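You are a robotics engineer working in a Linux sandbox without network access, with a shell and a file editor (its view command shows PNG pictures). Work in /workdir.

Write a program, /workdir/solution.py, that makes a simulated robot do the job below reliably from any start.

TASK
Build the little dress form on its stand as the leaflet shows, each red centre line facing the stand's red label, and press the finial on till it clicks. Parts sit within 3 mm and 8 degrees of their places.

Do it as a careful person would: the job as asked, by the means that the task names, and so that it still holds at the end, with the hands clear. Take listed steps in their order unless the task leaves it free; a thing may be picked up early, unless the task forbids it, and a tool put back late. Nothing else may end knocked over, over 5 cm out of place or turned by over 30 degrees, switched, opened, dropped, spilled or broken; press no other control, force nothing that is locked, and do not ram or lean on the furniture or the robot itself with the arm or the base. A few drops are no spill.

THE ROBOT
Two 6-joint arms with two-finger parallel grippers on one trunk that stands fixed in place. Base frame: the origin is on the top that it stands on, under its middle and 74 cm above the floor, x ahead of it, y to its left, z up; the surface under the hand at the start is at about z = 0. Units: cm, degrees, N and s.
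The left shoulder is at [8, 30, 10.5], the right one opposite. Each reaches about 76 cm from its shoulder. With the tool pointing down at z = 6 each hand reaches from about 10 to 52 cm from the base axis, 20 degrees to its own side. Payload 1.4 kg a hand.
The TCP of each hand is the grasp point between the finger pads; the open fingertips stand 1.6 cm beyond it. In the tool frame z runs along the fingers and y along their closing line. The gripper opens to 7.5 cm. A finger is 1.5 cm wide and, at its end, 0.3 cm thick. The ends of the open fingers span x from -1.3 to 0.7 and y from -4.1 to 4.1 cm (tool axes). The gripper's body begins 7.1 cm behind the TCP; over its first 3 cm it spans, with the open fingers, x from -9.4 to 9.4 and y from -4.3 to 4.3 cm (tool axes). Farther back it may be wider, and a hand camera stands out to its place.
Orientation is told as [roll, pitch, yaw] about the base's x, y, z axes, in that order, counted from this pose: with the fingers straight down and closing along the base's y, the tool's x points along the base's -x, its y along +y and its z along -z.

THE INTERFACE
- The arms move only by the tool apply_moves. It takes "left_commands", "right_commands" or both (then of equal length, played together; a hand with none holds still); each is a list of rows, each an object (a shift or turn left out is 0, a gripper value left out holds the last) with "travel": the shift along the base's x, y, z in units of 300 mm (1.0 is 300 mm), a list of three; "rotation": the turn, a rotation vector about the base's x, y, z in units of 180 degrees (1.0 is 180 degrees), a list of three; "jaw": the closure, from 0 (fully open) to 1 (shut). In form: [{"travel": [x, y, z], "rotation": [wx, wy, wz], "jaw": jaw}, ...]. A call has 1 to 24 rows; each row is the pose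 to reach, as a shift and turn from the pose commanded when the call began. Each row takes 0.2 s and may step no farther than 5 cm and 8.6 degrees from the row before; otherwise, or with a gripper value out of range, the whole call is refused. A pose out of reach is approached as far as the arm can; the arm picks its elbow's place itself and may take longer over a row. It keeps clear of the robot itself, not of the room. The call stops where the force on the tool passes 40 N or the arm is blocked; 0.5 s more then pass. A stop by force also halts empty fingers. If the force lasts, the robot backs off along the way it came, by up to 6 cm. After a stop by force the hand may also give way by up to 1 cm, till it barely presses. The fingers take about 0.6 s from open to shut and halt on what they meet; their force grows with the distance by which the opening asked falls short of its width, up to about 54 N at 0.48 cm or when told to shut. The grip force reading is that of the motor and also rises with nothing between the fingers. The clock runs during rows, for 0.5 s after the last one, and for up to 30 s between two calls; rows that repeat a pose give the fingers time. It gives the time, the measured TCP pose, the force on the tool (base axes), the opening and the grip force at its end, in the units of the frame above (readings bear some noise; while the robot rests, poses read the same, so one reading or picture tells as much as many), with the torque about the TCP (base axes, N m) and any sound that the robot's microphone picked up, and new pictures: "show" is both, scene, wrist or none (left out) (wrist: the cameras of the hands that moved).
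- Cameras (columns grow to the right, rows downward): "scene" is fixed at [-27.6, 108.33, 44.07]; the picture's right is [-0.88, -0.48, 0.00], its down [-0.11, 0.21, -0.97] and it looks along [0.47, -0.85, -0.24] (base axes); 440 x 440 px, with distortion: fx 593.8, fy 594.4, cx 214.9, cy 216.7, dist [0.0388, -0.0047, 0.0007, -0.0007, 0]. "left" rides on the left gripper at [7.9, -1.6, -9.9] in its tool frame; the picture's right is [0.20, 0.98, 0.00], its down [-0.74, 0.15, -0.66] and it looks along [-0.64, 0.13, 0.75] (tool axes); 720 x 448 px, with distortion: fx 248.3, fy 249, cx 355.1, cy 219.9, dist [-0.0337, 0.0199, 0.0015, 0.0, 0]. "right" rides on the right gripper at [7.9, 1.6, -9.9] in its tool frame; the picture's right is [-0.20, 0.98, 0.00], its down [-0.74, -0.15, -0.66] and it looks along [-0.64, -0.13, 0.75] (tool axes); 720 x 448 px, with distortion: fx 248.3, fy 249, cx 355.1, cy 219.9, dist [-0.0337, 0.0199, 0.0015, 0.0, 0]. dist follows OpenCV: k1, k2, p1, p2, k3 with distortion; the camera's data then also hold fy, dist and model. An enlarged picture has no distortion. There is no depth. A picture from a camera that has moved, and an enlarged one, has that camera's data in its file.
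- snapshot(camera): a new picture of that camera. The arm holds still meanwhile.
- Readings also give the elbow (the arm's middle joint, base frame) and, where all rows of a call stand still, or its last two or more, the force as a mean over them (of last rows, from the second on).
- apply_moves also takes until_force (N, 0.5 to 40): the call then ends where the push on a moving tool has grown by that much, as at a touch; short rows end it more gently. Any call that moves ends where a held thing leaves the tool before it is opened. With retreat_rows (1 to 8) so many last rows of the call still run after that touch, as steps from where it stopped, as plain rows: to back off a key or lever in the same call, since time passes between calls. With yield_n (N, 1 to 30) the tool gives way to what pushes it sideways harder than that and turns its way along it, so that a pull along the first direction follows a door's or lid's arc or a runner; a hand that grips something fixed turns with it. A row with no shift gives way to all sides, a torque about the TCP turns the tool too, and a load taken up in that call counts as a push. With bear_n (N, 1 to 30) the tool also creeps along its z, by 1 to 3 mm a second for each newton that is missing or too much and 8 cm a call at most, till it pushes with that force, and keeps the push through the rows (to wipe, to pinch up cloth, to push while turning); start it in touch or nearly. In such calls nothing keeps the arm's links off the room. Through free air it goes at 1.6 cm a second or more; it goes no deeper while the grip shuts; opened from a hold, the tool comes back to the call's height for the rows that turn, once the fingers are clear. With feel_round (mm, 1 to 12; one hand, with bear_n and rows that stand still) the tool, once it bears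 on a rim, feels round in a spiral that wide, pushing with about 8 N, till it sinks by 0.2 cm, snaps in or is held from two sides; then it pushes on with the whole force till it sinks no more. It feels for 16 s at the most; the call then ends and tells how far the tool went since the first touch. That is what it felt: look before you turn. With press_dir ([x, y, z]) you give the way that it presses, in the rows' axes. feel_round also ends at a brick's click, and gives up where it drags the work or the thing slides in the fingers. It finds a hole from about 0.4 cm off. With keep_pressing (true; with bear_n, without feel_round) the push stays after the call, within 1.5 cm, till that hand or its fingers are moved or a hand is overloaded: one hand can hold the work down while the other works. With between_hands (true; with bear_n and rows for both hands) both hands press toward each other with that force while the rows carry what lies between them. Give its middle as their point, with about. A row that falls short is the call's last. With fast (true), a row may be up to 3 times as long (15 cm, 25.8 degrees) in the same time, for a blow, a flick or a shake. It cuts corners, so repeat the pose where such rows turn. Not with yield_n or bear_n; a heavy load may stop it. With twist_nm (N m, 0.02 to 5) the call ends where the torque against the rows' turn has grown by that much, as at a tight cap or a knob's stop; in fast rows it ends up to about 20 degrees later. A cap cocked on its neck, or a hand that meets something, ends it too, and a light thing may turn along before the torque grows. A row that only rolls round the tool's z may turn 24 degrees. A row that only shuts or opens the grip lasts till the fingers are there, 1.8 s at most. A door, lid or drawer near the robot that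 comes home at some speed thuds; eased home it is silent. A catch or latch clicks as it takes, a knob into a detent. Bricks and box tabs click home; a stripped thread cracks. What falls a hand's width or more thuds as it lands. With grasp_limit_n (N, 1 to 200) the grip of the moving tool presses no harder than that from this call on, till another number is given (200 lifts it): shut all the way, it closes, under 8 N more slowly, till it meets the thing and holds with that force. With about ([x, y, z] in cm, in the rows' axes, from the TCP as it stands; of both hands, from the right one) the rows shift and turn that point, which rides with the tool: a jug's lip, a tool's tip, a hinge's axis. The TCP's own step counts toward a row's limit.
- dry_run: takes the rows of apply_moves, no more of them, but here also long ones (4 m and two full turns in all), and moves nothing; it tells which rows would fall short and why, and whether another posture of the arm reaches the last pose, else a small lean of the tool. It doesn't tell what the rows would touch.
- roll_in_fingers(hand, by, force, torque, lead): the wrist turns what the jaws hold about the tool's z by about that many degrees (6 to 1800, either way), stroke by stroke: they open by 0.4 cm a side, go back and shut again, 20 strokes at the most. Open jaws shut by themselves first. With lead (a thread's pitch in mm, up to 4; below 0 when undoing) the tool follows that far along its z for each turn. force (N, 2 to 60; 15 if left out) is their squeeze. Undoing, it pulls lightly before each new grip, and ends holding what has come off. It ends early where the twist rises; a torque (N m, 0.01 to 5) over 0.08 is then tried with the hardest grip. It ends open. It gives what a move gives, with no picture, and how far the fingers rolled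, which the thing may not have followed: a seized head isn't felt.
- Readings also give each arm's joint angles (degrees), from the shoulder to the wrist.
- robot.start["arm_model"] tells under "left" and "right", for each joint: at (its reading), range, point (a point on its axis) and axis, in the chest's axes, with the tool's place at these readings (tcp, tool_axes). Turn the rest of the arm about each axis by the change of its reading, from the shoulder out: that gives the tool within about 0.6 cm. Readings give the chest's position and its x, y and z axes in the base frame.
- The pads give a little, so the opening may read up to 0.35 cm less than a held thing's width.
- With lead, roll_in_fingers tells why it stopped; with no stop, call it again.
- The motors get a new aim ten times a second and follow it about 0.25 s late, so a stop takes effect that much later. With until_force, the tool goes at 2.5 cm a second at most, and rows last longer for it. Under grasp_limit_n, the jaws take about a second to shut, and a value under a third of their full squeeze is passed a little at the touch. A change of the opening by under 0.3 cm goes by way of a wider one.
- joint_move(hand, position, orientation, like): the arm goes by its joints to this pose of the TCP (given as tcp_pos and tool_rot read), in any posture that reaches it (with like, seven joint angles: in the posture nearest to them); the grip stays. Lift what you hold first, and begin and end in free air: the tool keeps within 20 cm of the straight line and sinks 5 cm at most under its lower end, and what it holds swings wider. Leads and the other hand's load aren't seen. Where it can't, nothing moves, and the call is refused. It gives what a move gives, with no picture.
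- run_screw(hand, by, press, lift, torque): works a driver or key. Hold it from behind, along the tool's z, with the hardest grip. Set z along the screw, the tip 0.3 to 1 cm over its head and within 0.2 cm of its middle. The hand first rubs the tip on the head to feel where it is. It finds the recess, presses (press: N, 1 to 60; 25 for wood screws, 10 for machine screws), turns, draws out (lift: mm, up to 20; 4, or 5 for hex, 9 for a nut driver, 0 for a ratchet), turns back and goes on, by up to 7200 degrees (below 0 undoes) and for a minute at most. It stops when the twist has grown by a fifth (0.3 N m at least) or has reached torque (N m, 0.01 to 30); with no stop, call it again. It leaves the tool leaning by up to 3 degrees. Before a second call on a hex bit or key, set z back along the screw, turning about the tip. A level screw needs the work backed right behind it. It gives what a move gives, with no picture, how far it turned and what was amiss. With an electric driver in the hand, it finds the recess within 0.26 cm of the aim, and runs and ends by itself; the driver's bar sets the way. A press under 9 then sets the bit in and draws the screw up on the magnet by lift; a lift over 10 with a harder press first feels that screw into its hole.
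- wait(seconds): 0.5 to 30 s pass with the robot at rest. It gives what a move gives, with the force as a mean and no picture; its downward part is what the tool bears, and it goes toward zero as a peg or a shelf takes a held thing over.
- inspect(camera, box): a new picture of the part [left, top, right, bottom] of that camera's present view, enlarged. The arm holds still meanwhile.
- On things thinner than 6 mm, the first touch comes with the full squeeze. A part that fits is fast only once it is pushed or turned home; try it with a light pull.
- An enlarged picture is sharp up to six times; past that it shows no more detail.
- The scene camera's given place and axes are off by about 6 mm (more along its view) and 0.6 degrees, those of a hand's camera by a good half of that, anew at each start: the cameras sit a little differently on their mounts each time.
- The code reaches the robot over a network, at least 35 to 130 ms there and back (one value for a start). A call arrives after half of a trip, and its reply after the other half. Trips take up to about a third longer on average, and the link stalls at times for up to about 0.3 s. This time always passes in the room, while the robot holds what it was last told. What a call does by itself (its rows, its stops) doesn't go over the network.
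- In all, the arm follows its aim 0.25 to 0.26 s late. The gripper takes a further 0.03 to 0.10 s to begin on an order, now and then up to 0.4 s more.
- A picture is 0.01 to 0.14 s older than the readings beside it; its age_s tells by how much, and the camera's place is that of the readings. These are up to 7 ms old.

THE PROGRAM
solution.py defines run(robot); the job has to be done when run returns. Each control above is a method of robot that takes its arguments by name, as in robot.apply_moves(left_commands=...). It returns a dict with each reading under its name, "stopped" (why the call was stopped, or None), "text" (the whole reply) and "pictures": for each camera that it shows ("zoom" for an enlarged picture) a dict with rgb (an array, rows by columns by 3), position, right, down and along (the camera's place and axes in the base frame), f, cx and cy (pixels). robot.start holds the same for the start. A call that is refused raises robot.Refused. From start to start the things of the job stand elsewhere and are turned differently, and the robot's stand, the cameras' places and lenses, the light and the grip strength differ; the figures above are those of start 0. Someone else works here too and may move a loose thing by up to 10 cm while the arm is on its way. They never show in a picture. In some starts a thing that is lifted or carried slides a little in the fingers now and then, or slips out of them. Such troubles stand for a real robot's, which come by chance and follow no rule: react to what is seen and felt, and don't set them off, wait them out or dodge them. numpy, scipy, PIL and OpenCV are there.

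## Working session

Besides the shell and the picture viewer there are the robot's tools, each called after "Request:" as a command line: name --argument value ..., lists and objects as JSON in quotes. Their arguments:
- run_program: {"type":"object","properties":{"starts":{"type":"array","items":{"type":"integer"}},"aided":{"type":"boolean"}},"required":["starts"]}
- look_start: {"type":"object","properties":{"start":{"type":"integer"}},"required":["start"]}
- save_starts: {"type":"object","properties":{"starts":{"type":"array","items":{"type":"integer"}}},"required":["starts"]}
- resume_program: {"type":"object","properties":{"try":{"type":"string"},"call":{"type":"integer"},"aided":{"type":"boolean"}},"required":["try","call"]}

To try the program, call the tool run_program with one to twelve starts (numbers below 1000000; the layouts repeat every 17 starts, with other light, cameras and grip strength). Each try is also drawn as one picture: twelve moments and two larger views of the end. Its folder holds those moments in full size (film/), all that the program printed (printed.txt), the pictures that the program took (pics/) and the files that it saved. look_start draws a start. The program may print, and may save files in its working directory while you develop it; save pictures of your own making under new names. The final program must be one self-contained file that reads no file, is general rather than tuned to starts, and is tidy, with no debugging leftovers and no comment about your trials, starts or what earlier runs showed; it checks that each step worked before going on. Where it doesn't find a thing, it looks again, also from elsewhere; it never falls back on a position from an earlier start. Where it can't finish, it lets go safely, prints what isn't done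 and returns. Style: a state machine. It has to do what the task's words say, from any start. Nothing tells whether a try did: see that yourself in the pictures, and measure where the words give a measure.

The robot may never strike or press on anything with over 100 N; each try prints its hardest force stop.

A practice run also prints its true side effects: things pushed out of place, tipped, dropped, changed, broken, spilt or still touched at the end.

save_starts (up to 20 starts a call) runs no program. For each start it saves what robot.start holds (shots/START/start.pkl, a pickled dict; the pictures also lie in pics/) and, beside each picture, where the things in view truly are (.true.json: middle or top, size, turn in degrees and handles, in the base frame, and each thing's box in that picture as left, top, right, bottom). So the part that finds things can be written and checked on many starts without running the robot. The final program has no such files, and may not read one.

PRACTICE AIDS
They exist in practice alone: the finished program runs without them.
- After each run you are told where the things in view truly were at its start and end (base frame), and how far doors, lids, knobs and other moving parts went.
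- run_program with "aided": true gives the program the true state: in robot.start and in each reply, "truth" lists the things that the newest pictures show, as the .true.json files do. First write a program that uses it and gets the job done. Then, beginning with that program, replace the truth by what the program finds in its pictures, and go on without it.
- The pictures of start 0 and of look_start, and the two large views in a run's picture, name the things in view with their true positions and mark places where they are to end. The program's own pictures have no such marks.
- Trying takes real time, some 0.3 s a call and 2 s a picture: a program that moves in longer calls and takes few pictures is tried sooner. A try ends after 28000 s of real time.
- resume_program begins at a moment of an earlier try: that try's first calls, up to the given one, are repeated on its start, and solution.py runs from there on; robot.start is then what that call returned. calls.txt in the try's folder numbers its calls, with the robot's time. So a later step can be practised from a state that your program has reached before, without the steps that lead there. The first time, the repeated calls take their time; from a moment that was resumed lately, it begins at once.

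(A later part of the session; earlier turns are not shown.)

```bash
cd /workdir && cat src/c_shape.py src/d_parts.py
```

```text
# ---------------------------------------------------------------- shapes

CLOTH, WOOD, METAL, DARK, RED, BLACK, SHINY = range(7)
STEP = 0.12


def along_line(a, b):
    n = max(1, int(round(np.linalg.norm(np.subtract(b, a)) / STEP)))
    return np.array(a, float) + np.outer((np.arange(n) + 0.5) / n, np.subtract(b, a))


class Creases:
    """Sharp edges: points, tangents and the normals of the two faces that meet there."""

    def __init__(self, points, tangents, first, second, paint):
        self.points, self.paint = points, paint
        self.tangents, self.first, self.second = (np.broadcast_to(v, points.shape) for v in (tangents, first, second))

    def outline(self, eye):
        ray = unit(self.points - eye)
        a, b = -(self.first * ray).sum(1), -(self.second * ray).sum(1)
        seen = np.maximum(a, b) > 0.06
        N = unit(np.cross(self.tangents[seen], ray[seen]))
        N *= np.where((N * (self.first + self.second)[seen]).sum(1) < 0, -1, 1)[:, None]
        return self.points[seen], N, np.minimum(a, b)[seen] < 0.06


def joined(creases):
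    return Creases(*(np.concatenate([getattr(c, name) for c in creases])
                     for name in ('points', 'tangents', 'first', 'second')), creases[0].paint)


class Block:
    """A convex solid."""

    def __init__(self, corners, paint, drawn=None):
        corners = np.array(corners, float)
        hull = ConvexHull(corners)
        self.planes = np.unique(hull.equations.round(5), axis=0)
        self.paint = paint
        creases, skin = [], [corners]
        for i, j in ((i, j) for i, near in enumerate(hull.neighbors) for j in near if i < j):
            a, b = corners[np.intersect1d(hull.simplices[i], hull.simplices[j])]
            points = along_line(a, b)
            skin.append(points[1::3])
            if hull.equations[i, :3] @ hull.equations[j, :3] < 0.9:
                points = points[drawn(points)] if drawn else points
                creases.append(Creases(points, unit(b - a), hull.equations[i, :3], hull.equations[j, :3], paint))
        self.edges = [joined(creases)]
        self.skin = np.concatenate(skin)

    def hides(self, P, eye):
        height = P @ self.planes[:, :3].T + self.planes[:, 3] + 0.02
        rate = (eye - P) @ self.planes[:, :3].T
        t = -height / np.where(np.abs(rate) < 1e-9, 1e-9, rate)
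        return np.where(rate < 0, t, 0).max(1).clip(0) < np.where(rate >= 0, t, 1).min(1).clip(None, 1)

    def gap(self, P):
        return (P @ self.planes[:, :3].T + self.planes[:, 3]).max(1)


def box(half_x, half_y, low, high, paint, x=0.0, y=0.0):
    return Block(list(itertools.product((x - half_x, x + half_x), (y - half_y, y + half_y), (low, high))), paint)


def opening(half_x, half_y, z, facing, paint, x=0.0):
    """The rim of a rectangular hole in a level face."""
    corners = np.array([[x - half_x, -half_y, z], [x + half_x, -half_y, z], [x + half_x, half_y, z], [x - half_x, half_y, z]])
    return joined([Creases(along_line(a, b), unit(b - a), facing * EZ, facing * EZ, paint)
                   for a, b in zip(corners, np.roll(corners, -1, 0))])


def oval(a, front, back, angles, power=2.0):
    c, s = np.cos(angles), np.sin(angles)
    return np.sign(c) * np.abs(c) ** (2 / power) * a, np.abs(s) ** (2 / power) * np.where(s < 0, -front, back)


def ring(row, facing, paint, power=2.0, wall=True):
    """The edge of a level oval face or hole, given like a row of a loft."""
    z, a, front, back, x = row
    fine = np.c_[(*oval(a, front, back, np.linspace(0, 2 * np.pi, 721), power), np.zeros(721))] + [x, 0, z]
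    length = np.r_[0, np.cumsum(np.linalg.norm(np.diff(fine, axis=0), axis=1))]
    marks = np.linspace(0, length[-1], max(16, int(length[-1] / STEP)), endpoint=False)
    points = np.stack([np.interp(marks, length, column) for column in fine.T], 1)
    tangents = unit(np.roll(points, -1, 0) - np.roll(points, 1, 0))
    return Creases(points, tangents, facing * EZ, np.cross(tangents, EZ) if wall else facing * EZ, paint)


def bore(radius, z, facing, paint):
    return ring((z, radius, radius, radius, 0), facing, paint, wall=False)


class Loft:
    """A solid through level ovals: rows of height, half width, depth to the front and to the back, and shift in x."""

    def __init__(self, rows, paint, power=2.0, rims=(True, True)):
        rows = np.array([list(row) + [0] * (5 - len(row)) for row in rows], float)
        self.rows, self.paint, self.power = rows, paint, power
        length = np.r_[0, np.cumsum(np.linalg.norm(np.diff(rows[:, :2], axis=0), axis=1))]
        count = max(4, int(length[-1] / STEP))
        z = np.interp((np.arange(count) + 0.5) / count * length[-1], length, rows[:, 0])
        self.mesh = self.girth(z[:, None], int(np.clip(rows[:, 1:4].max() * 24, 32, 96)))[:, :-1]
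        self.normals = unit(np.cross(np.roll(self.mesh, -1, 1) - np.roll(self.mesh, 1, 1), np.gradient(self.mesh, axis=0)))
        self.offsets = (self.mesh * self.normals).sum(-1)
        ends = [ring(rows[0], -1, paint, power), ring(rows[-1], 1, paint, power)]
        self.edges = [self] + [end for end, drawn in zip(ends, rims) if drawn]
        self.skin = np.concatenate([self.mesh[2::4, ::4].reshape(-1, 3)] + [end.points[::3] for end in ends])
        self.low, self.high = self.skin.min(0) - 0.05, self.skin.max(0) + 0.05

    def level(self, z):
        return [np.interp(z, self.rows[:, 0], column) for column in self.rows.T[1:]]

    def girth(self, z, count=48):
        a, front, back, x = self.level(z)
        u, v = oval(a, front, back, np.linspace(0, 2 * np.pi, count + 1), self.power)
        return np.stack([u + x, v, z + 0 * u], -1)

    def front_line(self):
        z = np.linspace(0.08, self.rows[-1, 0] - 0.08, 14)
        return np.c_[0 * z, -self.level(z)[1] - 0.03, z]

    def outline(self, eye):
        facing = self.normals @ eye - self.offsets
        points, normals = [], []
        for axis in (0, 1):
            beyond = np.roll(facing, -1, axis)
            crossed = facing * beyond < 0
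            if axis == 0:
                crossed[-1] = False
            t = (facing[crossed] / (facing - beyond)[crossed])[:, None]
            points.append(self.mesh[crossed] * (1 - t) + np.roll(self.mesh, -1, axis)[crossed] * t)
            normals.append(self.normals[crossed] * (1 - t) + np.roll(self.normals, -1, axis)[crossed] * t)
        points = np.concatenate(points)
        return points, unit(np.concatenate(normals)), np.ones(len(points), bool)

    def gap(self, P):
        z = P[..., 2]
        a, front, back, x = self.level(z)
        u, v, b = np.abs(P[..., 0] - x), np.abs(P[..., 1]), np.where(P[..., 1] < 0, front, back)
        level = ((u / a) ** self.power + (v / b) ** self.power) ** (1 / self.power) + 1e-6
        aside = np.maximum(np.hypot(u, v) * (1 - 1 / level), (level - 1) * np.minimum(a, b))
        return np.maximum(aside, np.maximum(self.rows[0, 0] - z, z - self.rows[-1, 0]))

    def hides(self, P, eye):
        D = eye - P
        D = np.where(np.abs(D) < 1e-9, 1e-9, D)
        a, b = (self.low - P) / D, (self.high - P) / D
        enter, leave = np.minimum(a, b).max(1).clip(0), np.maximum(a, b).min(1).clip(None, 1)
        hidden = enter < leave
        t = enter[hidden, None] + (leave - enter)[hidden, None] * np.linspace(0.01, 0.99, 18) ** 1.4
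        hidden[hidden] = (self.gap(P[hidden, None] + t[..., None] * D[hidden, None]) < -0.03).any(1)
        return hidden


class Wires:
    """Round rods along polylines, or with three half sizes for a radius, tapes."""

    def __init__(self, lines, radius, paint):
        pieces = [(a, b) for line in lines for a, b in zip(np.array(line, float), np.array(line, float)[1:])]
        points = [along_line(a, b)[::2] for a, b in pieces]
        self.tangents = np.concatenate([np.tile(unit(b - a), (len(p), 1)) for (a, b), p in zip(pieces, points)])
        self.points, self.radius, self.paint = np.concatenate(points), np.array(radius), paint

    def outline(self, eye):
        N = unit(np.cross(self.tangents, self.points - eye))
        N, points = np.r_[N, -N], np.r_[self.points, self.points]
        return points + self.radius * (np.sign(N) if self.radius.ndim else N), N, np.ones(len(N), bool)


class Shape:
    """Solids that hide and collide, and further lines that only show."""

    def __init__(self, solids, lines=(), bulk=None):
        self.solids = list(solids)
        self.edges = [edge for solid in solids for edge in solid.edges] + list(lines)
        self.bulk = list(bulk or solids)
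        self.skin = np.concatenate([solid.skin for solid in self.bulk])
        self.middle = (self.skin.min(0) + self.skin.max(0)) / 2
        self.radius = np.linalg.norm(self.skin - self.middle, axis=1).max()

    def hides(self, P, eye):
        hidden = np.zeros(len(P), bool)
        ray = unit(P - eye)
        near = np.linalg.norm(np.cross(self.middle - eye, ray), axis=1) < self.radius
        for solid in self.solids if near.any() else ():
            hidden[near] |= solid.hides(P[near], eye)
        return hidden

    def outline(self, eye):
        """Visible edge points, their normals across the line of sight, paint, and whether the shape ends there."""
        parts = [(*edge.outline(eye), edge.paint) for edge in self.edges]
        P, N, rim = (np.concatenate([part[i] for part in parts]) for i in range(3))
        paint = np.concatenate([np.full(len(part[0]), part[3]) for part in parts])
        seen = ~self.hides(P, eye)
        return P[seen], N[seen], paint[seen], rim[seen]

    def gap(self, P):
        return np.min([solid.gap(P) for solid in self.bulk], 0)


# ---------------------------------------------------------------- the kit's parts
# A part's frame has its origin in the middle of its foot, x across its width and its front towards -y.

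def turned(rows, paint, rims=(True, True)):
    return Loft([(z, r, r, r) for z, r in rows], paint, rims=rims)


def section(rows, band, tenon, socket, solids=(), lines=()):
    """A cloth section with its red centre line, its black tape, the tenon on top and the socket below."""
    body = Loft(rows, CLOTH, 2.43)
    marks = [Wires([body.front_line()], (0.095, 0.03, 0), RED), Wires([body.girth(band) * [1.005, 1.008, 1]], (0, 0, 0.085), BLACK),
             opening(*socket, 0, -1, CLOTH)]
    return Shape([body, box(*tenon, rows[-1][0], rows[-1][0] + 1.17, WOOD), *solids], marks + list(lines))


def neck_shape():
    body = Loft([(z, a, b, b) for z, a, b in
                 [(0, 1.65, 1.43), (0.29, 1.5, 1.4), (0.72, 1.42, 1.37), (1.45, 1.33, 1.33), (2.41, 1.31, 1.31)]], CLOTH)
    pin = turned([(2.41, 0.3), (3.71, 0.3), (3.87, 0.18)], METAL, (False, True))
    return Shape([body, pin], [Wires([body.front_line()], (0.095, 0.03, 0), RED), opening(0.725, 0.475, 0, -1, CLOTH)])


def arm_shape():
    body = Loft([(z, a, b, b, x) for z, a, b, x in
                 [(0, 1.06, 1.15, 0.11), (2, 1.11, 1.22, 0.045), (3.5, 1.13, 1.275, 0), (5, 1.13, 1.335, -0.02),
                  (6, 1.13, 1.36, -0.05), (6.5, 1.03, 1.275, -0.17), (6.9, 0.81, 1.06, -0.33), (7.1, 0.54, 0.67, -0.5),
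                  (7.2, 0.24, 0.25, -0.5)]], CLOTH, rims=(True, False))
    return Shape([body, box(0.465, 0.495, 5.84, 6.06, METAL, -1.365), box(0.13, 0.485, 4.63, 5.84, METAL, -1.7)])


def cage_shape():
    around = np.linspace(0, 2 * np.pi, 17)
    low, high = (np.c_[4.1 * np.cos(around), 2.55 * np.sin(around), np.full(17, z)] for z in (0.23, 2.8))
    wires = [Wires([low, high], 0.14, SHINY), Wires([(low[i], high[i]) for i in range(0, 16, 2)], 0.11, METAL),
             Wires([([0, 0, 2.78], high[i]) for i in range(0, 16, 4)], 0.13, SHINY)]
    holes = [opening(0.525, 0.525, 2.95, 1, METAL), opening(0.525, 0.525, 2.26, -1, METAL)]
    return Shape([box(1.105, 1.105, 2.26, 2.95, METAL)], wires + holes,
                 bulk=[Loft([(0.05, 4.25, 2.7, 2.7), (2.95, 4.25, 2.7, 2.7)], METAL)])


SHAPES = {
    'stand': Shape([Loft([(0, 5.8, 4.62, 4.62), (0.73, 5.8, 4.65, 4.65), (1.3, 5.28, 4.08, 4.08)], DARK, 2.95, (True, False)),
                    box(0.985, 0.985, 1.3, 3.95, DARK)],
                   [opening(0.52, 0.52, 3.95, 1, DARK), box(2.26, 0.74, 1.31, 1.32, RED, 0, -3.21).edges[0]]),
    'holder': Shape([box(2, 2, 0, 2.17, WOOD)], [opening(0.6, 0.6, 2.17, 1, WOOD)]),
    'pole': Shape([box(0.473, 0.473, 0, 6.3, METAL), box(0.89, 0.89, 6.3, 6.78, METAL), box(0.473, 0.473, 6.78, 9.6, METAL)]),
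    'cage': cage_shape(),
    'hip': section([(0, 4.31, 2.67, 2.75), (0.56, 4.43, 2.72, 2.88), (1.13, 4.49, 2.73, 2.98), (2.25, 4.49, 2.69, 3.04),
                    (2.81, 4.48, 2.67, 3.06), (3.38, 4.43, 2.62, 3.03), (3.94, 4.3, 2.57, 2.88), (4.5, 4.13, 2.53, 2.71),
                    (5.06, 3.9, 2.47, 2.53), (5.63, 3.66, 2.39, 2.36)], 2.21, (1.18, 0.575), (0.525, 0.525)),
    'waist': section([(0, 3.66, 2.39, 2.36), (0.55, 3.46, 2.33, 2.23), (1.06, 3.26, 2.26, 2.11), (1.61, 3.17, 2.22, 2.06),
                      (2.16, 3.21, 2.26, 2.09), (2.67, 3.3, 2.33, 2.15), (3.22, 3.41, 2.42, 2.21)],
                     1.61, (1.18, 0.575), (1.225, 0.625)),
    'bust': section([(0, 3.41, 2.41, 2.21), (0.73, 3.59, 2.7, 2.3), (1.45, 3.78, 3.0, 2.38), (2.03, 3.88, 3.23, 2.45),
                     (2.61, 3.99, 3.36, 2.49), (3.19, 4.1, 3.31, 2.51), (3.77, 4.2, 3.03, 2.51), (4.35, 4.26, 2.77, 2.5),
                     (4.93, 4.31, 2.43, 2.39), (5.44, 4.34, 2.15, 2.27), (5.95, 4.02, 1.89, 2.05), (6.38, 3.36, 1.68, 1.81),
                     (6.82, 2.32, 1.5, 1.56), (7.25, 1.58, 1.38, 1.39)], 2.72, (0.67, 0.43), (1.225, 0.625),
                    [box(0.42, 0.793, 4.06, 5.205, METAL, x) for x in (-4.68, 4.68)],
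                    [opening(0.192, 0.55, 5.205, 1, METAL, x) for x in (-4.67, 4.67)]),
    'arm': arm_shape(),
    'neck': neck_shape(),
    'plate': Shape([turned([(0, 1.505), (0.8, 1.505)], METAL)], [bore(0.415, 0, -1, METAL), bore(0.415, 0.8, 1, METAL)]),
    'finial': Shape([turned([(0, 0.9), (0.8, 0.905), (1.1, 0.65), (1.52, 1.06), (1.68, 1.16), (2.42, 1.145), (2.62, 0.99),
                             (3.02, 0.25)], WOOD, (True, False))], [bore(0.41, 0, -1, WOOD)]),
}

# Height, back edge, and the inner and outer face of a finger, in the tool's frame.
FINGER = [(1.6, -0.55, 0.0, 0.27), (-0.7, -2.6, 0.06, 0.69), (-3.3, -5.0, 0.25, 1.69), (-5.2, -9.8, 0.3, 2.6), (-6.4, -9.8, 0.3, 2.6)]
FINGER_FRONT = 0.6


def finger_blocks(gap, levels, swell=0.0):
    def drawn(P):
        return (np.abs(P[:, 2:] - [level[0] for level in FINGER[1:]]) > 0.01).all(1)
    return [Block([(x, side * (gap / 2 + y), z + swell) for z, back, inner, outer in pair
                   for x in (back - swell, FINGER_FRONT + swell) for y in (inner - swell, outer + swell)], BLACK, drawn)
            for side in (-1, 1) for pair in zip(levels, levels[1:])]


@functools.lru_cache(maxsize=200)
def gripper_shape(hand, gap, swell=0.0, camera=True):
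    body = [box(5.7, 5.4, -8.8, -6.2, BLACK, -4.2), box(4.2, 3.2, -12.5, -8.8, BLACK, -5.4), box(3.2, 3.2, -18, -12.5, BLACK, -4.4)]
    stalk = [box(5.7, 1.5, -13, -8.5, BLACK, 4.4, -1.6 * SIDE[hand])] if camera else []
    return Shape(finger_blocks(gap, FINGER, swell) + body + stalk)
```

```bash
cd /workdir && cat src/e_fit.py src/f_room.py src/g_rig.py
```

```text
# ---------------------------------------------------------------- fitting outlines to pictures

def spread(turn, shift):
    """Covariance of a pose from standard deviations in degrees and cm."""
    return np.diag(np.r_[np.radians(np.broadcast_to(turn, 3)), np.broadcast_to(shift, 3)] ** 2)


class Thing:
    """A shape at a pose that is known to within a covariance."""

    def __init__(self, kind, shape, at, doubt=None):
        self.kind, self.shape, self.pose, self.doubt = kind, shape, at, doubt

    @property
    def middle(self):
        return carry(self.pose, self.shape.middle)

    def moved(self, at, doubt=None):
        return Thing(self.kind, self.shape, at, doubt)

    def hides(self, P, eye):
        back = inverse(self.pose)
        return self.shape.hides(carry(back, P), carry(back, eye))

    def gap(self, P):
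        return self.shape.gap(carry(inverse(self.pose), P))


class Balls:
    """Spheres that stand for the robot's links and mast."""

    def __init__(self, balls):
        self.centres, self.radii = balls[:, :3], balls[:, 3] - 1.0

    def hides(self, P, eye):
        length = np.linalg.norm(P - eye, axis=1)[:, None]
        along = (P - eye) @ (self.centres - eye).T / length
        aside = ((self.centres - eye) ** 2).sum(1) - along ** 2
        return ((along > 0) & (along < length) & (aside < self.radii ** 2)).any(1)


class Shot:
    """A picture, the pose of its camera, and what of the robot stood in the way: its own hand and other screens."""

    def __init__(self, lens, at, doubt, hand=None, screens=(), grey=0.0):
        self.lens, self.pose, self.doubt, self.grey = lens, at, doubt, grey
        self.hand, self.screens = hand, list(screens)
        self.motors, self.located = None, False

    @property
    def eye(self):
        return self.pose[:3, 3]

    def project(self, P):
        C = (P - self.eye) @ self.pose[:3, :3]
        return np.where(C[..., 2:] > 1.0, self.lens.pixels(C), -1e4)

    def sees(self, P, others=()):
        seen = self.lens.shows(self.project(P), 4)
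        for screen in [*([self.hand.moved(self.pose @ self.hand.pose)] if self.hand else []), *self.screens, *others]:
            if seen.any():
                seen[seen] = ~screen.hides(P[seen], self.eye)
        return seen

    def outline(self, thing, others=()):
        P, N, paint, rim = thing.shape.outline(carry(inverse(thing.pose), self.eye))
        P, N = carry(thing.pose, P), N @ thing.pose[:3, :3].T
        seen = self.sees(P, [other for other in others if other is not thing])
        return P[seen], N[seen], paint[seen], rim[seen]


class Trace:
    """The edges that a picture shows near the outline of one thing."""

    def __init__(self, shot, thing, outline, reach):
        self.shot, self.thing = shot, thing
        self.P, self.N, self.paint, self.rim = outline
        uv = shot.project(self.P)
        across = (shot.project(self.P + 0.01 * self.N) - uv) / 0.01
        scale = np.linalg.norm(across, axis=1)
        across /= scale[:, None]
        step = 1 if reach * np.median(scale) < 18 else 2 if reach * np.median(scale) < 40 else 4
        half = int(np.clip(reach * np.median(scale) / step, 2, 20)) + 3
        line = uv[:, None] + (np.arange(-half, half + 1) * step)[:, None] * across[:, None]
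        aside = (across[:, ::-1] * [-1, 1])[:, None] * 1.5 * step
        before, middle, after = (sample(shot.lens.tones(0.8 * step), line + k * aside) for k in (-1, 0, 1))
        strength = self.strength((before + middle + after) / 3, np.abs(after - before).mean(-1) / 3)
        left, peak, right = strength[:, :-2], strength[:, 1:-1], strength[:, 2:]
        best = np.argsort(-np.where((peak >= left) & (peak > right), peak, -1), axis=1)[:, :3]
        left, peak, right = (np.take_along_axis(a, best, 1) for a in (left, peak, right))
        nudge = np.clip(0.5 * (left - right) / np.minimum(left + right - 2 * peak, -1e-6), -0.5, 0.5)
        self.pixel = step / scale
        self.offsets = (best + nudge - (half - 3)) * self.pixel[:, None]
        self.weights = np.where((peak >= left) & (peak > right), peak.clip(0) ** 2 / (peak ** 2 + 0.03 ** 2), 0)
        self.weights *= 0.6 + 0.4 * peak.clip(1e-6) / peak[:, :1].clip(1e-6)

    def strength(self, profile, lengthwise):
        """How much each step of a profile looks like the edge of that paint."""
        slope = (profile[:, 3:-1] - profile[:, 1:-3]) / 2
        light = slope.mean(-1)
        general = np.sqrt(light ** 2 + (slope[..., 0] - slope[..., 2]) ** 2 + 2 * (slope[..., 0] - slope[..., 1]) ** 2)
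        warmth = profile[:, :-4, 0] - profile[:, :-4, 2] - self.shot.grey
        warm = (self.rim & (self.paint <= WOOD))[:, None]
        general *= np.where(warm, np.clip((warmth - 0.05) / 0.12, 0, 1), 1)
        paint = self.paint[:, None]
        strength = np.select([paint == RED, paint == BLACK, paint == SHINY],
                             [1.5 * (slope[..., 1] - slope[..., 0]), light * self.rim[:, None],
                              np.where(light < 0, 1, 0.25) * general], general)
        return strength - 0.7 * lengthwise[:, 2:-2]

    def slopes(self, about):
        return np.c_[np.cross(self.P - about.pose[:3, 3], self.N), self.N]

    def pull(self, moved, width):
        """Where the edges draw each point, and how surely."""
        width = np.maximum(width, 0.8 * self.pixel)[:, None]
        w = self.weights / (1 + ((self.offsets - moved[:, None]) / width) ** 2) ** 3
        total = w.sum(1)
        return (w * self.offsets).sum(1) / (total + 1e-9), total / (total + 0.15) / (0.04 ** 2 + self.pixel ** 2)

    def support(self):
        """For each point, how clearly an edge lies right there."""
        return (self.weights * (np.abs(self.offsets) < np.maximum(0.05, 1.1 * self.pixel)[:, None])).max(1)


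def trace_all(things, shots, others, reach):
    outlines = ((shot, thing, shot.outline(thing, [*things, *others])) for shot in shots for thing in things)
    return [Trace(*item, reach) for item in outlines if len(item[2][0]) >= 8]


def fit(things, shots, others=(), reaches=(0.5, 0.2, 0.1), cameras=True):
    """Moves things, and within their doubt the cameras, until the outlines lie on the pictures' edges."""
    nodes = list(things) + (list(shots) if cameras else [])
    slot = {id(node): slice(6 * i, 6 * i + 6) for i, node in enumerate(nodes)}
    starts = [node.pose for node in nodes]
    prior = np.zeros((6 * len(nodes),) * 2)
    for node in nodes:
        prior[slot[id(node)], slot[id(node)]] = np.linalg.inv(node.doubt)
    H, traces = prior, []
    for reach in reaches:
        traces = trace_all(things, shots, others, reach)
        if not traces:
            break
        blocks = []
        for trace in traces:
            J = np.zeros((len(trace.P), len(prior)))
            J[:, slot[id(trace.thing)]] = trace.slopes(trace.thing)
            if cameras:
                J[:, slot[id(trace.shot)]] = -trace.slopes(trace.shot)
            blocks.append(J)
        J = np.concatenate(blocks)
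        back = prior @ np.concatenate([difference(start, node.pose) for start, node in zip(starts, nodes)])
        step = np.zeros(len(prior))
        for width in reach * np.array([1.2, 1, 0.8, 0.65, 0.5, 0.4, 0.3, 0.3]):
            goal, weight = map(np.concatenate, zip(*(trace.pull(block @ step, width) for trace, block in zip(traces, blocks))))
            H = (J.T * weight) @ J + prior
            step = np.linalg.solve(H, (J.T * weight) @ goal + back)
        for node in nodes:
            node.pose = nudged(node.pose, step[slot[id(node)]])
    covariance = np.linalg.inv(H)
    for thing in things:
        thing.doubt = covariance[slot[id(thing)], slot[id(thing)]]


def support(thing, shots, others=()):
    """The share of the thing's outline that the pictures bear out, and the number of points seen."""
    values = [trace.support() for trace in trace_all([thing], shots, others, 0.1)]
    return (np.concatenate(values).mean(), sum(map(len, values))) if values else (0.0, 0)

# ---------------------------------------------------------------- keeping clear of things

TRAVEL_MARGIN = 1.6
WORK_MARGIN = 0.4
OVER_PARTS = 8.8
LEVERS = np.array([60.0, 60, 50, 30, 25, 14])
MAST = np.array([[0, 0, 2.5, 5.6], [0, 0, 8.5, 4.4]] + [[-0.36 * h, 0, 11 + h, 2.4] for h in range(0, 60, 3)])


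def link_balls(joints):
    """Spheres that cover an arm from its foot to the wrist."""
    shoulder, elbow, wrist, knuckle, motor = joints
    centres = [np.linspace(shoulder * [1, 1, 0.4], shoulder, 2), np.linspace(shoulder, elbow, 8)[1:],
               np.linspace(elbow, wrist, 8)[1:], [knuckle, motor]]
    return np.c_[np.concatenate(centres), [5.5] * 2 + [5] * 7 + [5] * 2 + [3.8] * 5 + [4.2] * 2]


def cruising(hand, q, gap, load):
    """Joint angles that lift the hand and its load straight up over all loose parts, leaning it no more than needed."""
    T = forward(hand, q)[0]
    skin = gripper_shape(hand, round(gap, 1)).skin[::3]
    if load is not None:
        skin = np.r_[skin, carry(load.pose, load.shape.skin[::3])]
    for lean in range(0, 60, 5):
        leaning = pose(T[:3, 3], rz(-SIDE[hand] * q[0]) @ ry(-lean) @ rz(SIDE[hand] * q[0]) @ T[:3, :3])
        rise = OVER_PARTS + TRAVEL_MARGIN + 0.6 - carry(leaning, skin)[:, 2].min()
        if rise < 0.3 and lean == 0:
            break
        raised = joints_for(hand, shifted(leaning, rise * EZ))
        if joint_room(raised) > 5:
            return raised
    return q


def backing_off(q, room):
    """Steps out of a tight place, each in the direction that gains most room."""
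    steps = np.degrees(np.diag(1.6 / LEVERS))
    for _ in range(4):
        if room(q) > TRAVEL_MARGIN + 1:
            return
        slope = np.array([room(q + 0.3 * step) - room(q - 0.3 * step) for step in steps])
        q = np.clip(q + unit(slope) @ steps, JOINT_LOW + 3, JOINT_HIGH - 3)
        yield q


def drawn_in(q):
    """The arm drawn back towards its foot, by halves and in full."""
    back = np.r_[min(q[0], 55), -22, 96, 66, 90, q[5]]
    return [(q + back) / 2, back]


def way_is_free(a, b, margins, room):
    """Whether the straight way in joint space keeps the margin, or near its ends what room there is."""
    length = np.linalg.norm(np.radians(b - a) * LEVERS)
    done = 0.0
    while done < length:
        margin = min(TRAVEL_MARGIN, margins[0] + 0.1 * done, margins[1] + 0.1 * (length - done))
        spare = room(a + (b - a) * done / length) - margin
        if spare < 0:
            return False
        done += np.clip(spare, 0.8, 3.0)
    return True


class Room:
    """The board, the things on the table, how high those may be that aren't found yet, and where the arms stand."""

    def __init__(self):
        self.board = None
        self.things = []
        self.unseen = 11.0
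        self.arms = {}
        self.random = np.random.default_rng(1)

    def inside_board(self, P):
        """How far within the board's border the points lie."""
        return (BOARD_HALF - np.abs((P - self.board[:3, 3]) @ self.board[:3, :2])).min(-1)

    def floor(self, P):
        return np.where(self.inside_board(P) > -0.15, BOARD_TOP, 0.0)

    def leaflet_gap(self, P):
        """Distance to the slope of the leaflet that stands behind the board."""
        behind = (P - self.board[:3, 3]) @ self.board[:3, 0] - BOARD_HALF[0] - 1.0
        return np.maximum(0.9 * (0.45 * P[:, 2] - behind), P[:, 2] - 28)

    def table_cells(self, centre, radius, step):
        """A grid of places round the centre at which a part could stand."""
        steps = np.arange(-radius, radius + 0.01, step)
        cells = np.array(list(itertools.product(centre[0] + steps, centre[1] + steps, [0])))
        cells[:, 2] = self.floor(cells)
        feet = cdist(cells[:, :2], TURRET[:2] * [[0, 0], [1, 1], [1, -1]]).min(1)
        free = (feet > 6) & (cells[:, 0] > -2) & (np.abs(cells[:, 1]) < 60) & (self.leaflet_gap(cells) > 0.5)
        return cells[free & (np.linalg.norm(cells[:, :2] - centre[:2], axis=1) <= radius)]

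    def place_arm(self, hand, q, gap):
        T, joints = forward(hand, q)
        self.arms[hand] = Thing('gripper', gripper_shape(hand, round(gap, 1)), T), link_balls(joints)

    def clearance(self, hand, q, gap, load=None, above=0.0, ignore=(), enough=4.0):
        """The least room around an arm at joint angles q and around its load, which are to stay above a height."""
        T, joints = forward(hand, q)
        gripper = Thing('gripper', gripper_shape(hand, round(gap, 1)), T)
        skin, balls = carry(T, gripper.shape.skin[::3]), link_balls(joints)
        movers = [gripper]
        gaps = [(skin[:, 2] - self.floor(skin)).min() + 0.35, (balls[2:, 2] - balls[2:, 3]).min() - 1,
                (joints[3] - joints[0]) @ rz(-SIDE[hand] * q[0])[:, 0] - 2]
        if load is not None:
            movers.append(load.moved(T @ load.pose))
            carried = carry(movers[1].pose, load.shape.skin[::3])
            gaps.append((carried[:, 2] - self.floor(carried)).min() + 0.5)
            skin = np.r_[skin, carried]
        gaps += [skin[:, 2].min() - max(above, self.unseen) + 0.5, self.leaflet_gap(skin).min() - 0.3,
                 (self.leaflet_gap(balls[:, :3]) - balls[:, 3]).min() - 1]
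        other, other_balls = self.arms[OTHER[hand]] if OTHER[hand] in self.arms else (None, np.zeros((0, 4)))
        fixed = np.r_[MAST, other_balls + [0, 0, 0, 2]]
        near = np.r_[fixed, balls[:7]]
        gaps += [(cdist(skin, near[:, :3]) - near[:, 3]).min() - 0.5,
                 (cdist(balls[2:, :3], fixed[:, :3]) - balls[2:, 3:] - fixed[:, 3]).min()]
        for thing in [*self.things, *([other] if other else [])]:
            if min(gaps) < 0:
                break
            if thing in ignore:
                continue
            middle, spare = thing.middle, 2.0 * (thing is other)
            close = np.linalg.norm(balls[:, :3] - middle, axis=1) - balls[:, 3] < thing.shape.radius + enough
            near = [m for m in movers if np.linalg.norm(m.middle - middle) < m.shape.radius + thing.shape.radius + enough]
            if close.any() or near:
                points = carry(thing.pose, thing.shape.skin)
                gaps += [mover.gap(points).min() - spare for mover in near]
                gaps += [(cdist(points[::3], balls[close, :3]) - balls[close, 3]).min() - 0.5 - spare] if close.any() else []
        return min(gaps)

    def route(self, hand, start, goal, gap, load=None, effort=3):
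        """Joint waypoints from start to goal, where possible higher than any loose part; None if there is no way."""
        if np.isnan(goal).any() or self.clearance(hand, goal, gap, load) < 0:
            return None
        stops = [start, cruising(hand, start, gap, load), cruising(hand, goal, gap, load), goal]
        if apart(forward(hand, start)[0], forward(hand, goal)[0])[0] > 5:
            ways = [self.search(hand, a, b, lambda q: self.clearance(hand, q, gap, load, above), load, min(effort, tries))
                    for a, b, above, tries in zip(stops, stops[1:], (0, OVER_PARTS, 0), (0, 2, 0))]
            if all(ways):
                return [start] + [q for way in ways for q in way[1:]]
        return self.search(hand, start, goal, lambda q: self.clearance(hand, q, gap, load), load, effort)

    def search(self, hand, start, goal, room, load, effort):
        """A lazy roadmap search in joint space."""
        def lean(q):
            return 0 if load is None else lean_of(forward(hand, q)[0] @ load.pose)

        nodes, margins = [start, goal], [min(TRAVEL_MARGIN, room(q) - 0.25) for q in (start, goal)]
        if margins[1] < -0.25:
            return None
        most_lean = max(lean(start), lean(goal)) + 50
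        known = {}
        for size in (0, 25, 60, 120)[:effort + 1]:
            if size == 25:
                ways_out = [q for end in (start, goal) for q in [*backing_off(end, room), *drawn_in(end)]]
                nodes += [q for q in ways_out if room(q) > 0.3 and lean(q) < most_lean]
                margins += [min(TRAVEL_MARGIN, room(q) - 0.25) for q in nodes[2:]]
            for _ in range(12 * size):
                if len(nodes) >= size:
                    break
                q = start + (goal - start) * np.clip(self.random.uniform(-0.3, 1.3), 0, 1)
                scatter = self.random.normal(size=6) * [12, 12, 12, 10, 6, 6] + [0, -14, 0, 0, 0, 0]
                q = q + scatter * self.random.uniform(0.3, 1 + size / 80)
                q = np.clip(q, JOINT_LOW + 8, np.minimum(JOINT_HIGH - 8, [150, 90, 160, 90, 170, 110]))
                if q[2] > 40 and lean(q) < most_lean and room(q) > TRAVEL_MARGIN + 0.5:
                    nodes.append(q)
                    margins.append(TRAVEL_MARGIN)
            cost = cdist(*[np.array(nodes) * [1, 1, 1, 0.6, 0.5, 0.3]] * 2) + 6
            for _ in range(1 + 3 * size):
                for (i, j), free in known.items():
                    cost[i, j] = cost[j, i] = cost[i, j] * free
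                before = dijkstra(cost, indices=1, return_predecessors=True)[1]
                if before[0] < 0:
                    break
                path = [0]
                while path[-1] != 1:
                    path.append(before[path[-1]])
                for i, j in zip(path, path[1:]):
                    if (i, j) not in known:
                        known[i, j] = way_is_free(nodes[i], nodes[j], (margins[i], margins[j]), room)
                    if not known[i, j]:
                        break
                else:
                    return [nodes[i] for i in path]
        return None

# ---------------------------------------------------------------- driving the robot

FULL_GAP = 7.5
BOARD_BLUE = 0.46


class Trouble(Exception):
    """A step didn't work out."""


class Lost(Trouble):
    """The part has left the fingers."""


def between(A, B, step):
    """Poses along the straight line from A to B."""
    distance, angle = apart(B, A)
    count = int(max(distance / step, angle / (2.4 * step))) + 1
    return [nudged(A, difference(B, A) * i / count) for i in range(count + 1)]


class Arm:
    """One arm with its hand and camera. Poses given to it are true poses, not motor readings."""

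    def __init__(self, rig, hand):
        self.rig, self.hand, self.room = rig, hand, rig.room
        self.model = ArmModel(hand, inverse(self.reading) @ stated_pose(rig.robot.start['pictures'][hand]))
        self.load = None
        self.grey = 0.0
        self.anchor = None

    @property
    def other(self):
        return self.rig.arms[OTHER[self.hand]]

    @property
    def reading(self):
        turn = Rotation.from_euler('xyz', self.rig.readings[self.hand + '_tool_rot'], degrees=True)
        return pose(self.rig.readings[self.hand + '_tcp_pos'], turn.as_matrix() @ FINGERS_DOWN)

    @property
    def motors(self):
        return joints_for(self.hand, self.reading, 9)

    @property
    def gap(self):
        return self.rig.readings[self.hand + '_finger_gap']

    @property
    def force(self):
        return np.array(self.rig.readings[self.hand + '_force'])

    @property
    def tool(self):
        return self.model.tool(self.motors)

    def carried(self):
        return self.load.moved(self.tool @ self.load.pose)

    def can_reach(self, T, spare=3.0):
        return joint_room(joints_for(self.hand, T)) > -6 and joint_room(self.model.joints(T)) > spare

    def reading_for(self, T):
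        q = self.model.joints(T)
        if np.isnan(q).any():
            raise Trouble('a pose is out of reach')
        return forward(self.hand, q)[0]

    def call(self, rows, **options):
        reply = self.rig.note(self.rig.robot.apply_moves(**{self.hand + '_commands': rows}, **options))
        return reply.get('stopped')

    def play(self, poses, **options):
        """Runs the motors through the poses, the first being the present one; tells why it stopped short."""
        for first in range(0, len(poses) - 1, 24):
            steps = [difference(T, poses[first]) for T in poses[first + 1:first + 25]]
            rows = [{'travel': (d[3:] / 30).tolist(), 'rotation': (d[:3] / np.pi).tolist()} for d in steps]
            stopped = self.call(rows, **options)
            if stopped:
                return stopped
        return None

    def slide(self, T, step=1.5, **options):
        return self.play(between(self.reading, self.reading_for(T), step), **options)

    def settle(self, T, tolerance=0.08, tries=3):
        """Closes in on a nearby pose until the readings agree with it."""
        for _ in range(tries):
            distance, angle = apart(self.tool, T)
            if distance < tolerance and angle < 8 * tolerance or self.slide(T, 0.8):
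                return

    def follow(self, waypoints):
        """Goes along joint waypoints at an even pace, with a soft start and end."""
        fine = [forward(self.hand, a + (b - a) * t)[0] for a, b in zip(waypoints, waypoints[1:])
                for t in np.linspace(0, 1, int(np.abs(b - a).max() / 0.7) + 2)[1:]]
        steps = [apart(a, b) for a, b in zip(fine, fine[1:])]
        length = np.cumsum([0] + [max(distance, angle / 1.9) for distance, angle in steps])
        pace, marks = 2.6 if self.load else 3.3, [0.0]
        while marks[-1] < length[-1]:
            marks.append(marks[-1] + min(pace, 0.8 + 0.6 * marks[-1], 0.6 + 0.4 * (length[-1] - marks[-1])))
        poses = [self.reading]
        for i in np.minimum(np.searchsorted(length, marks[1:] or [0]), len(fine) - 1):
            poses += between(poses[-1], self.reading_for(fine[i]), 3.5)[1:]
        return self.play(poses)

    def travel(self, T, effort=3):
        """Goes round everything to the pose; False where there is no way."""
        self.rig.update_room()
        start, goal = joints_for(self.hand, self.tool, 9), joints_for(self.hand, T)
        waypoints = self.room.route(self.hand, start, goal, self.gap, self.load, effort)
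        if waypoints is None:
            return False
        stopped = self.follow(waypoints)
        if stopped or apart(self.tool, T)[0] > 2.5:
            raise Trouble(f'the {self.hand} arm was held up on its way ({stopped})')
        return True

    def open_to(self, gap, **options):
        self.call([{'jaw': float(np.clip(1 - gap / FULL_GAP, 0, 1))}] * 3, **options)

    def screen(self, own):
        return Thing('gripper', gripper_shape(self.hand, round(self.gap, 1), 0.12, not own), self.tool)

    def shot_of(self, lens, at, doubt):
        links = [link_balls(forward(arm.hand, joints_for(arm.hand, arm.tool, 9))[1]) for arm in (self, self.other)]
        screens = [self.other.screen(False), Balls(np.concatenate([MAST, links[0][:9], links[1]]))]
        shot = Shot(lens, at, doubt, self.screen(True).moved(inverse(self.model.eye)), screens, self.grey)
        shot.motors = self.motors
        return shot

    def find_fingers(self, lens):
        """Measures where the camera truly sits, from the outline of the fingers."""
        fingers = Thing('fingers', Shape(finger_blocks(self.gap, FINGER[:3])), np.eye(4), spread(0.01, 0.001))
        shot = Shot(lens, self.model.mount, spread(0.35, 0.35))
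        fit([fingers], [shot], reaches=(1.2, 0.6, 0.3, 0.15))
        if support(fingers, [shot])[0] > 0.45:
            self.model.eye = shot.pose
            return True
        return False

    def snapshot(self, picture=None):
        """A whole picture, which is also the anchor for enlarged ones."""
        picture = picture or self.rig.note(self.rig.robot.snapshot(camera=self.hand))['pictures'][self.hand]
        shot = self.shot_of(Lens(picture), self.model.camera(self.motors), self.model.doubt(self.motors))
        if self.room.board is not None:
            self.locate(shot)
        self.anchor = copy.copy(shot)
        return shot

    def locate(self, shot):
        """Places the camera of a whole picture; where that shows the grid, it also improves the calibration."""
        at, doubt = self.model.camera(shot.motors), self.model.doubt(shot.motors)
        located = locate_on_board(shot.lens, at, doubt, self.room.board)
        if located:
            self.model.learn(shot.motors, *located)
            gain = doubt @ np.linalg.inv(doubt + located[1])
            at, doubt = nudged(at, gain @ difference(located[0], at)), doubt - gain @ doubt + spread(0.03, 0.01)
            blue = blueness(shot.lens)
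            self.grey += (BOARD_BLUE - np.median(blue[blue > 0.2]) - self.grey) / len(self.model.sightings)
        shot.pose, shot.doubt, shot.grey, shot.located = at, doubt, self.grey, bool(located)

    def camera(self):
        """The camera's present pose and its covariance, carried on from the last picture where that is near."""
        q, anchor = self.motors, self.anchor
        away = np.abs(q - anchor.motors).max()
        if away > 8:
            return self.model.camera(q), self.model.doubt(q)
        return (nudged(self.model.camera(q), difference(anchor.pose, self.model.camera(anchor.motors))),
                anchor.doubt + spread(min(0.1, 0.3 * away), min(0.045, 0.15 * away)))

    def zoom(self, points):
        """An enlarged picture that takes in the points."""
        lens = self.anchor.lens
        uv = np.clip(lens.pixels(carry(inverse(self.camera()[0]), points)), 0, lens.size)
        half = lens.size / 2 * np.clip(((uv.max(0) - uv.min(0) + 16) / lens.size).max(), 1 / 6, 0.9)
        centre = np.clip((uv.max(0) + uv.min(0)) / 2, half, lens.size - half)
        corners = [int(v) for v in (*(centre - half), *(centre + half))]
        picture = self.rig.note(self.rig.robot.inspect(camera=self.hand, box=corners))['pictures']['zoom']
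        return self.shot_of(Lens(picture), *self.camera())


class Rig:
    """The robot with its latest readings."""

    def __init__(self, robot):
        self.robot = robot
        self.readings = dict(robot.start)
        self.heard = ''
        self.room = Room()
        self.arms = {hand: Arm(self, hand) for hand in HANDS}

    def note(self, reply):
        self.readings.update(reply)
        self.heard += f" {reply.get('heard') or ''}".rstrip()
        return reply

    def pause(self, seconds=0.5):
        self.note(self.robot.wait(seconds=seconds))

    def update_room(self):
        for hand, arm in self.arms.items():
            self.room.place_arm(hand, joints_for(hand, arm.tool, 9), arm.gap)

    def recentre(self, shots):
        """Moves the board, and all that was measured on it, so that the calibrated arms stand on their feet."""
        left, right = (arm.model.foot + arm.model.errors[10:13] * [1, 1, 0] for arm in self.arms.values())
        T = pose(TURRET * EX, turn_between(unit(left - right), EY)) @ pose(-(left + right) / 2)
        self.room.board = T @ self.room.board
        for arm in self.arms.values():
            arm.model.rebase(T)
        for shot in [*shots, *(arm.anchor for arm in self.arms.values())]:
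            shot.pose = T @ shot.pose
```

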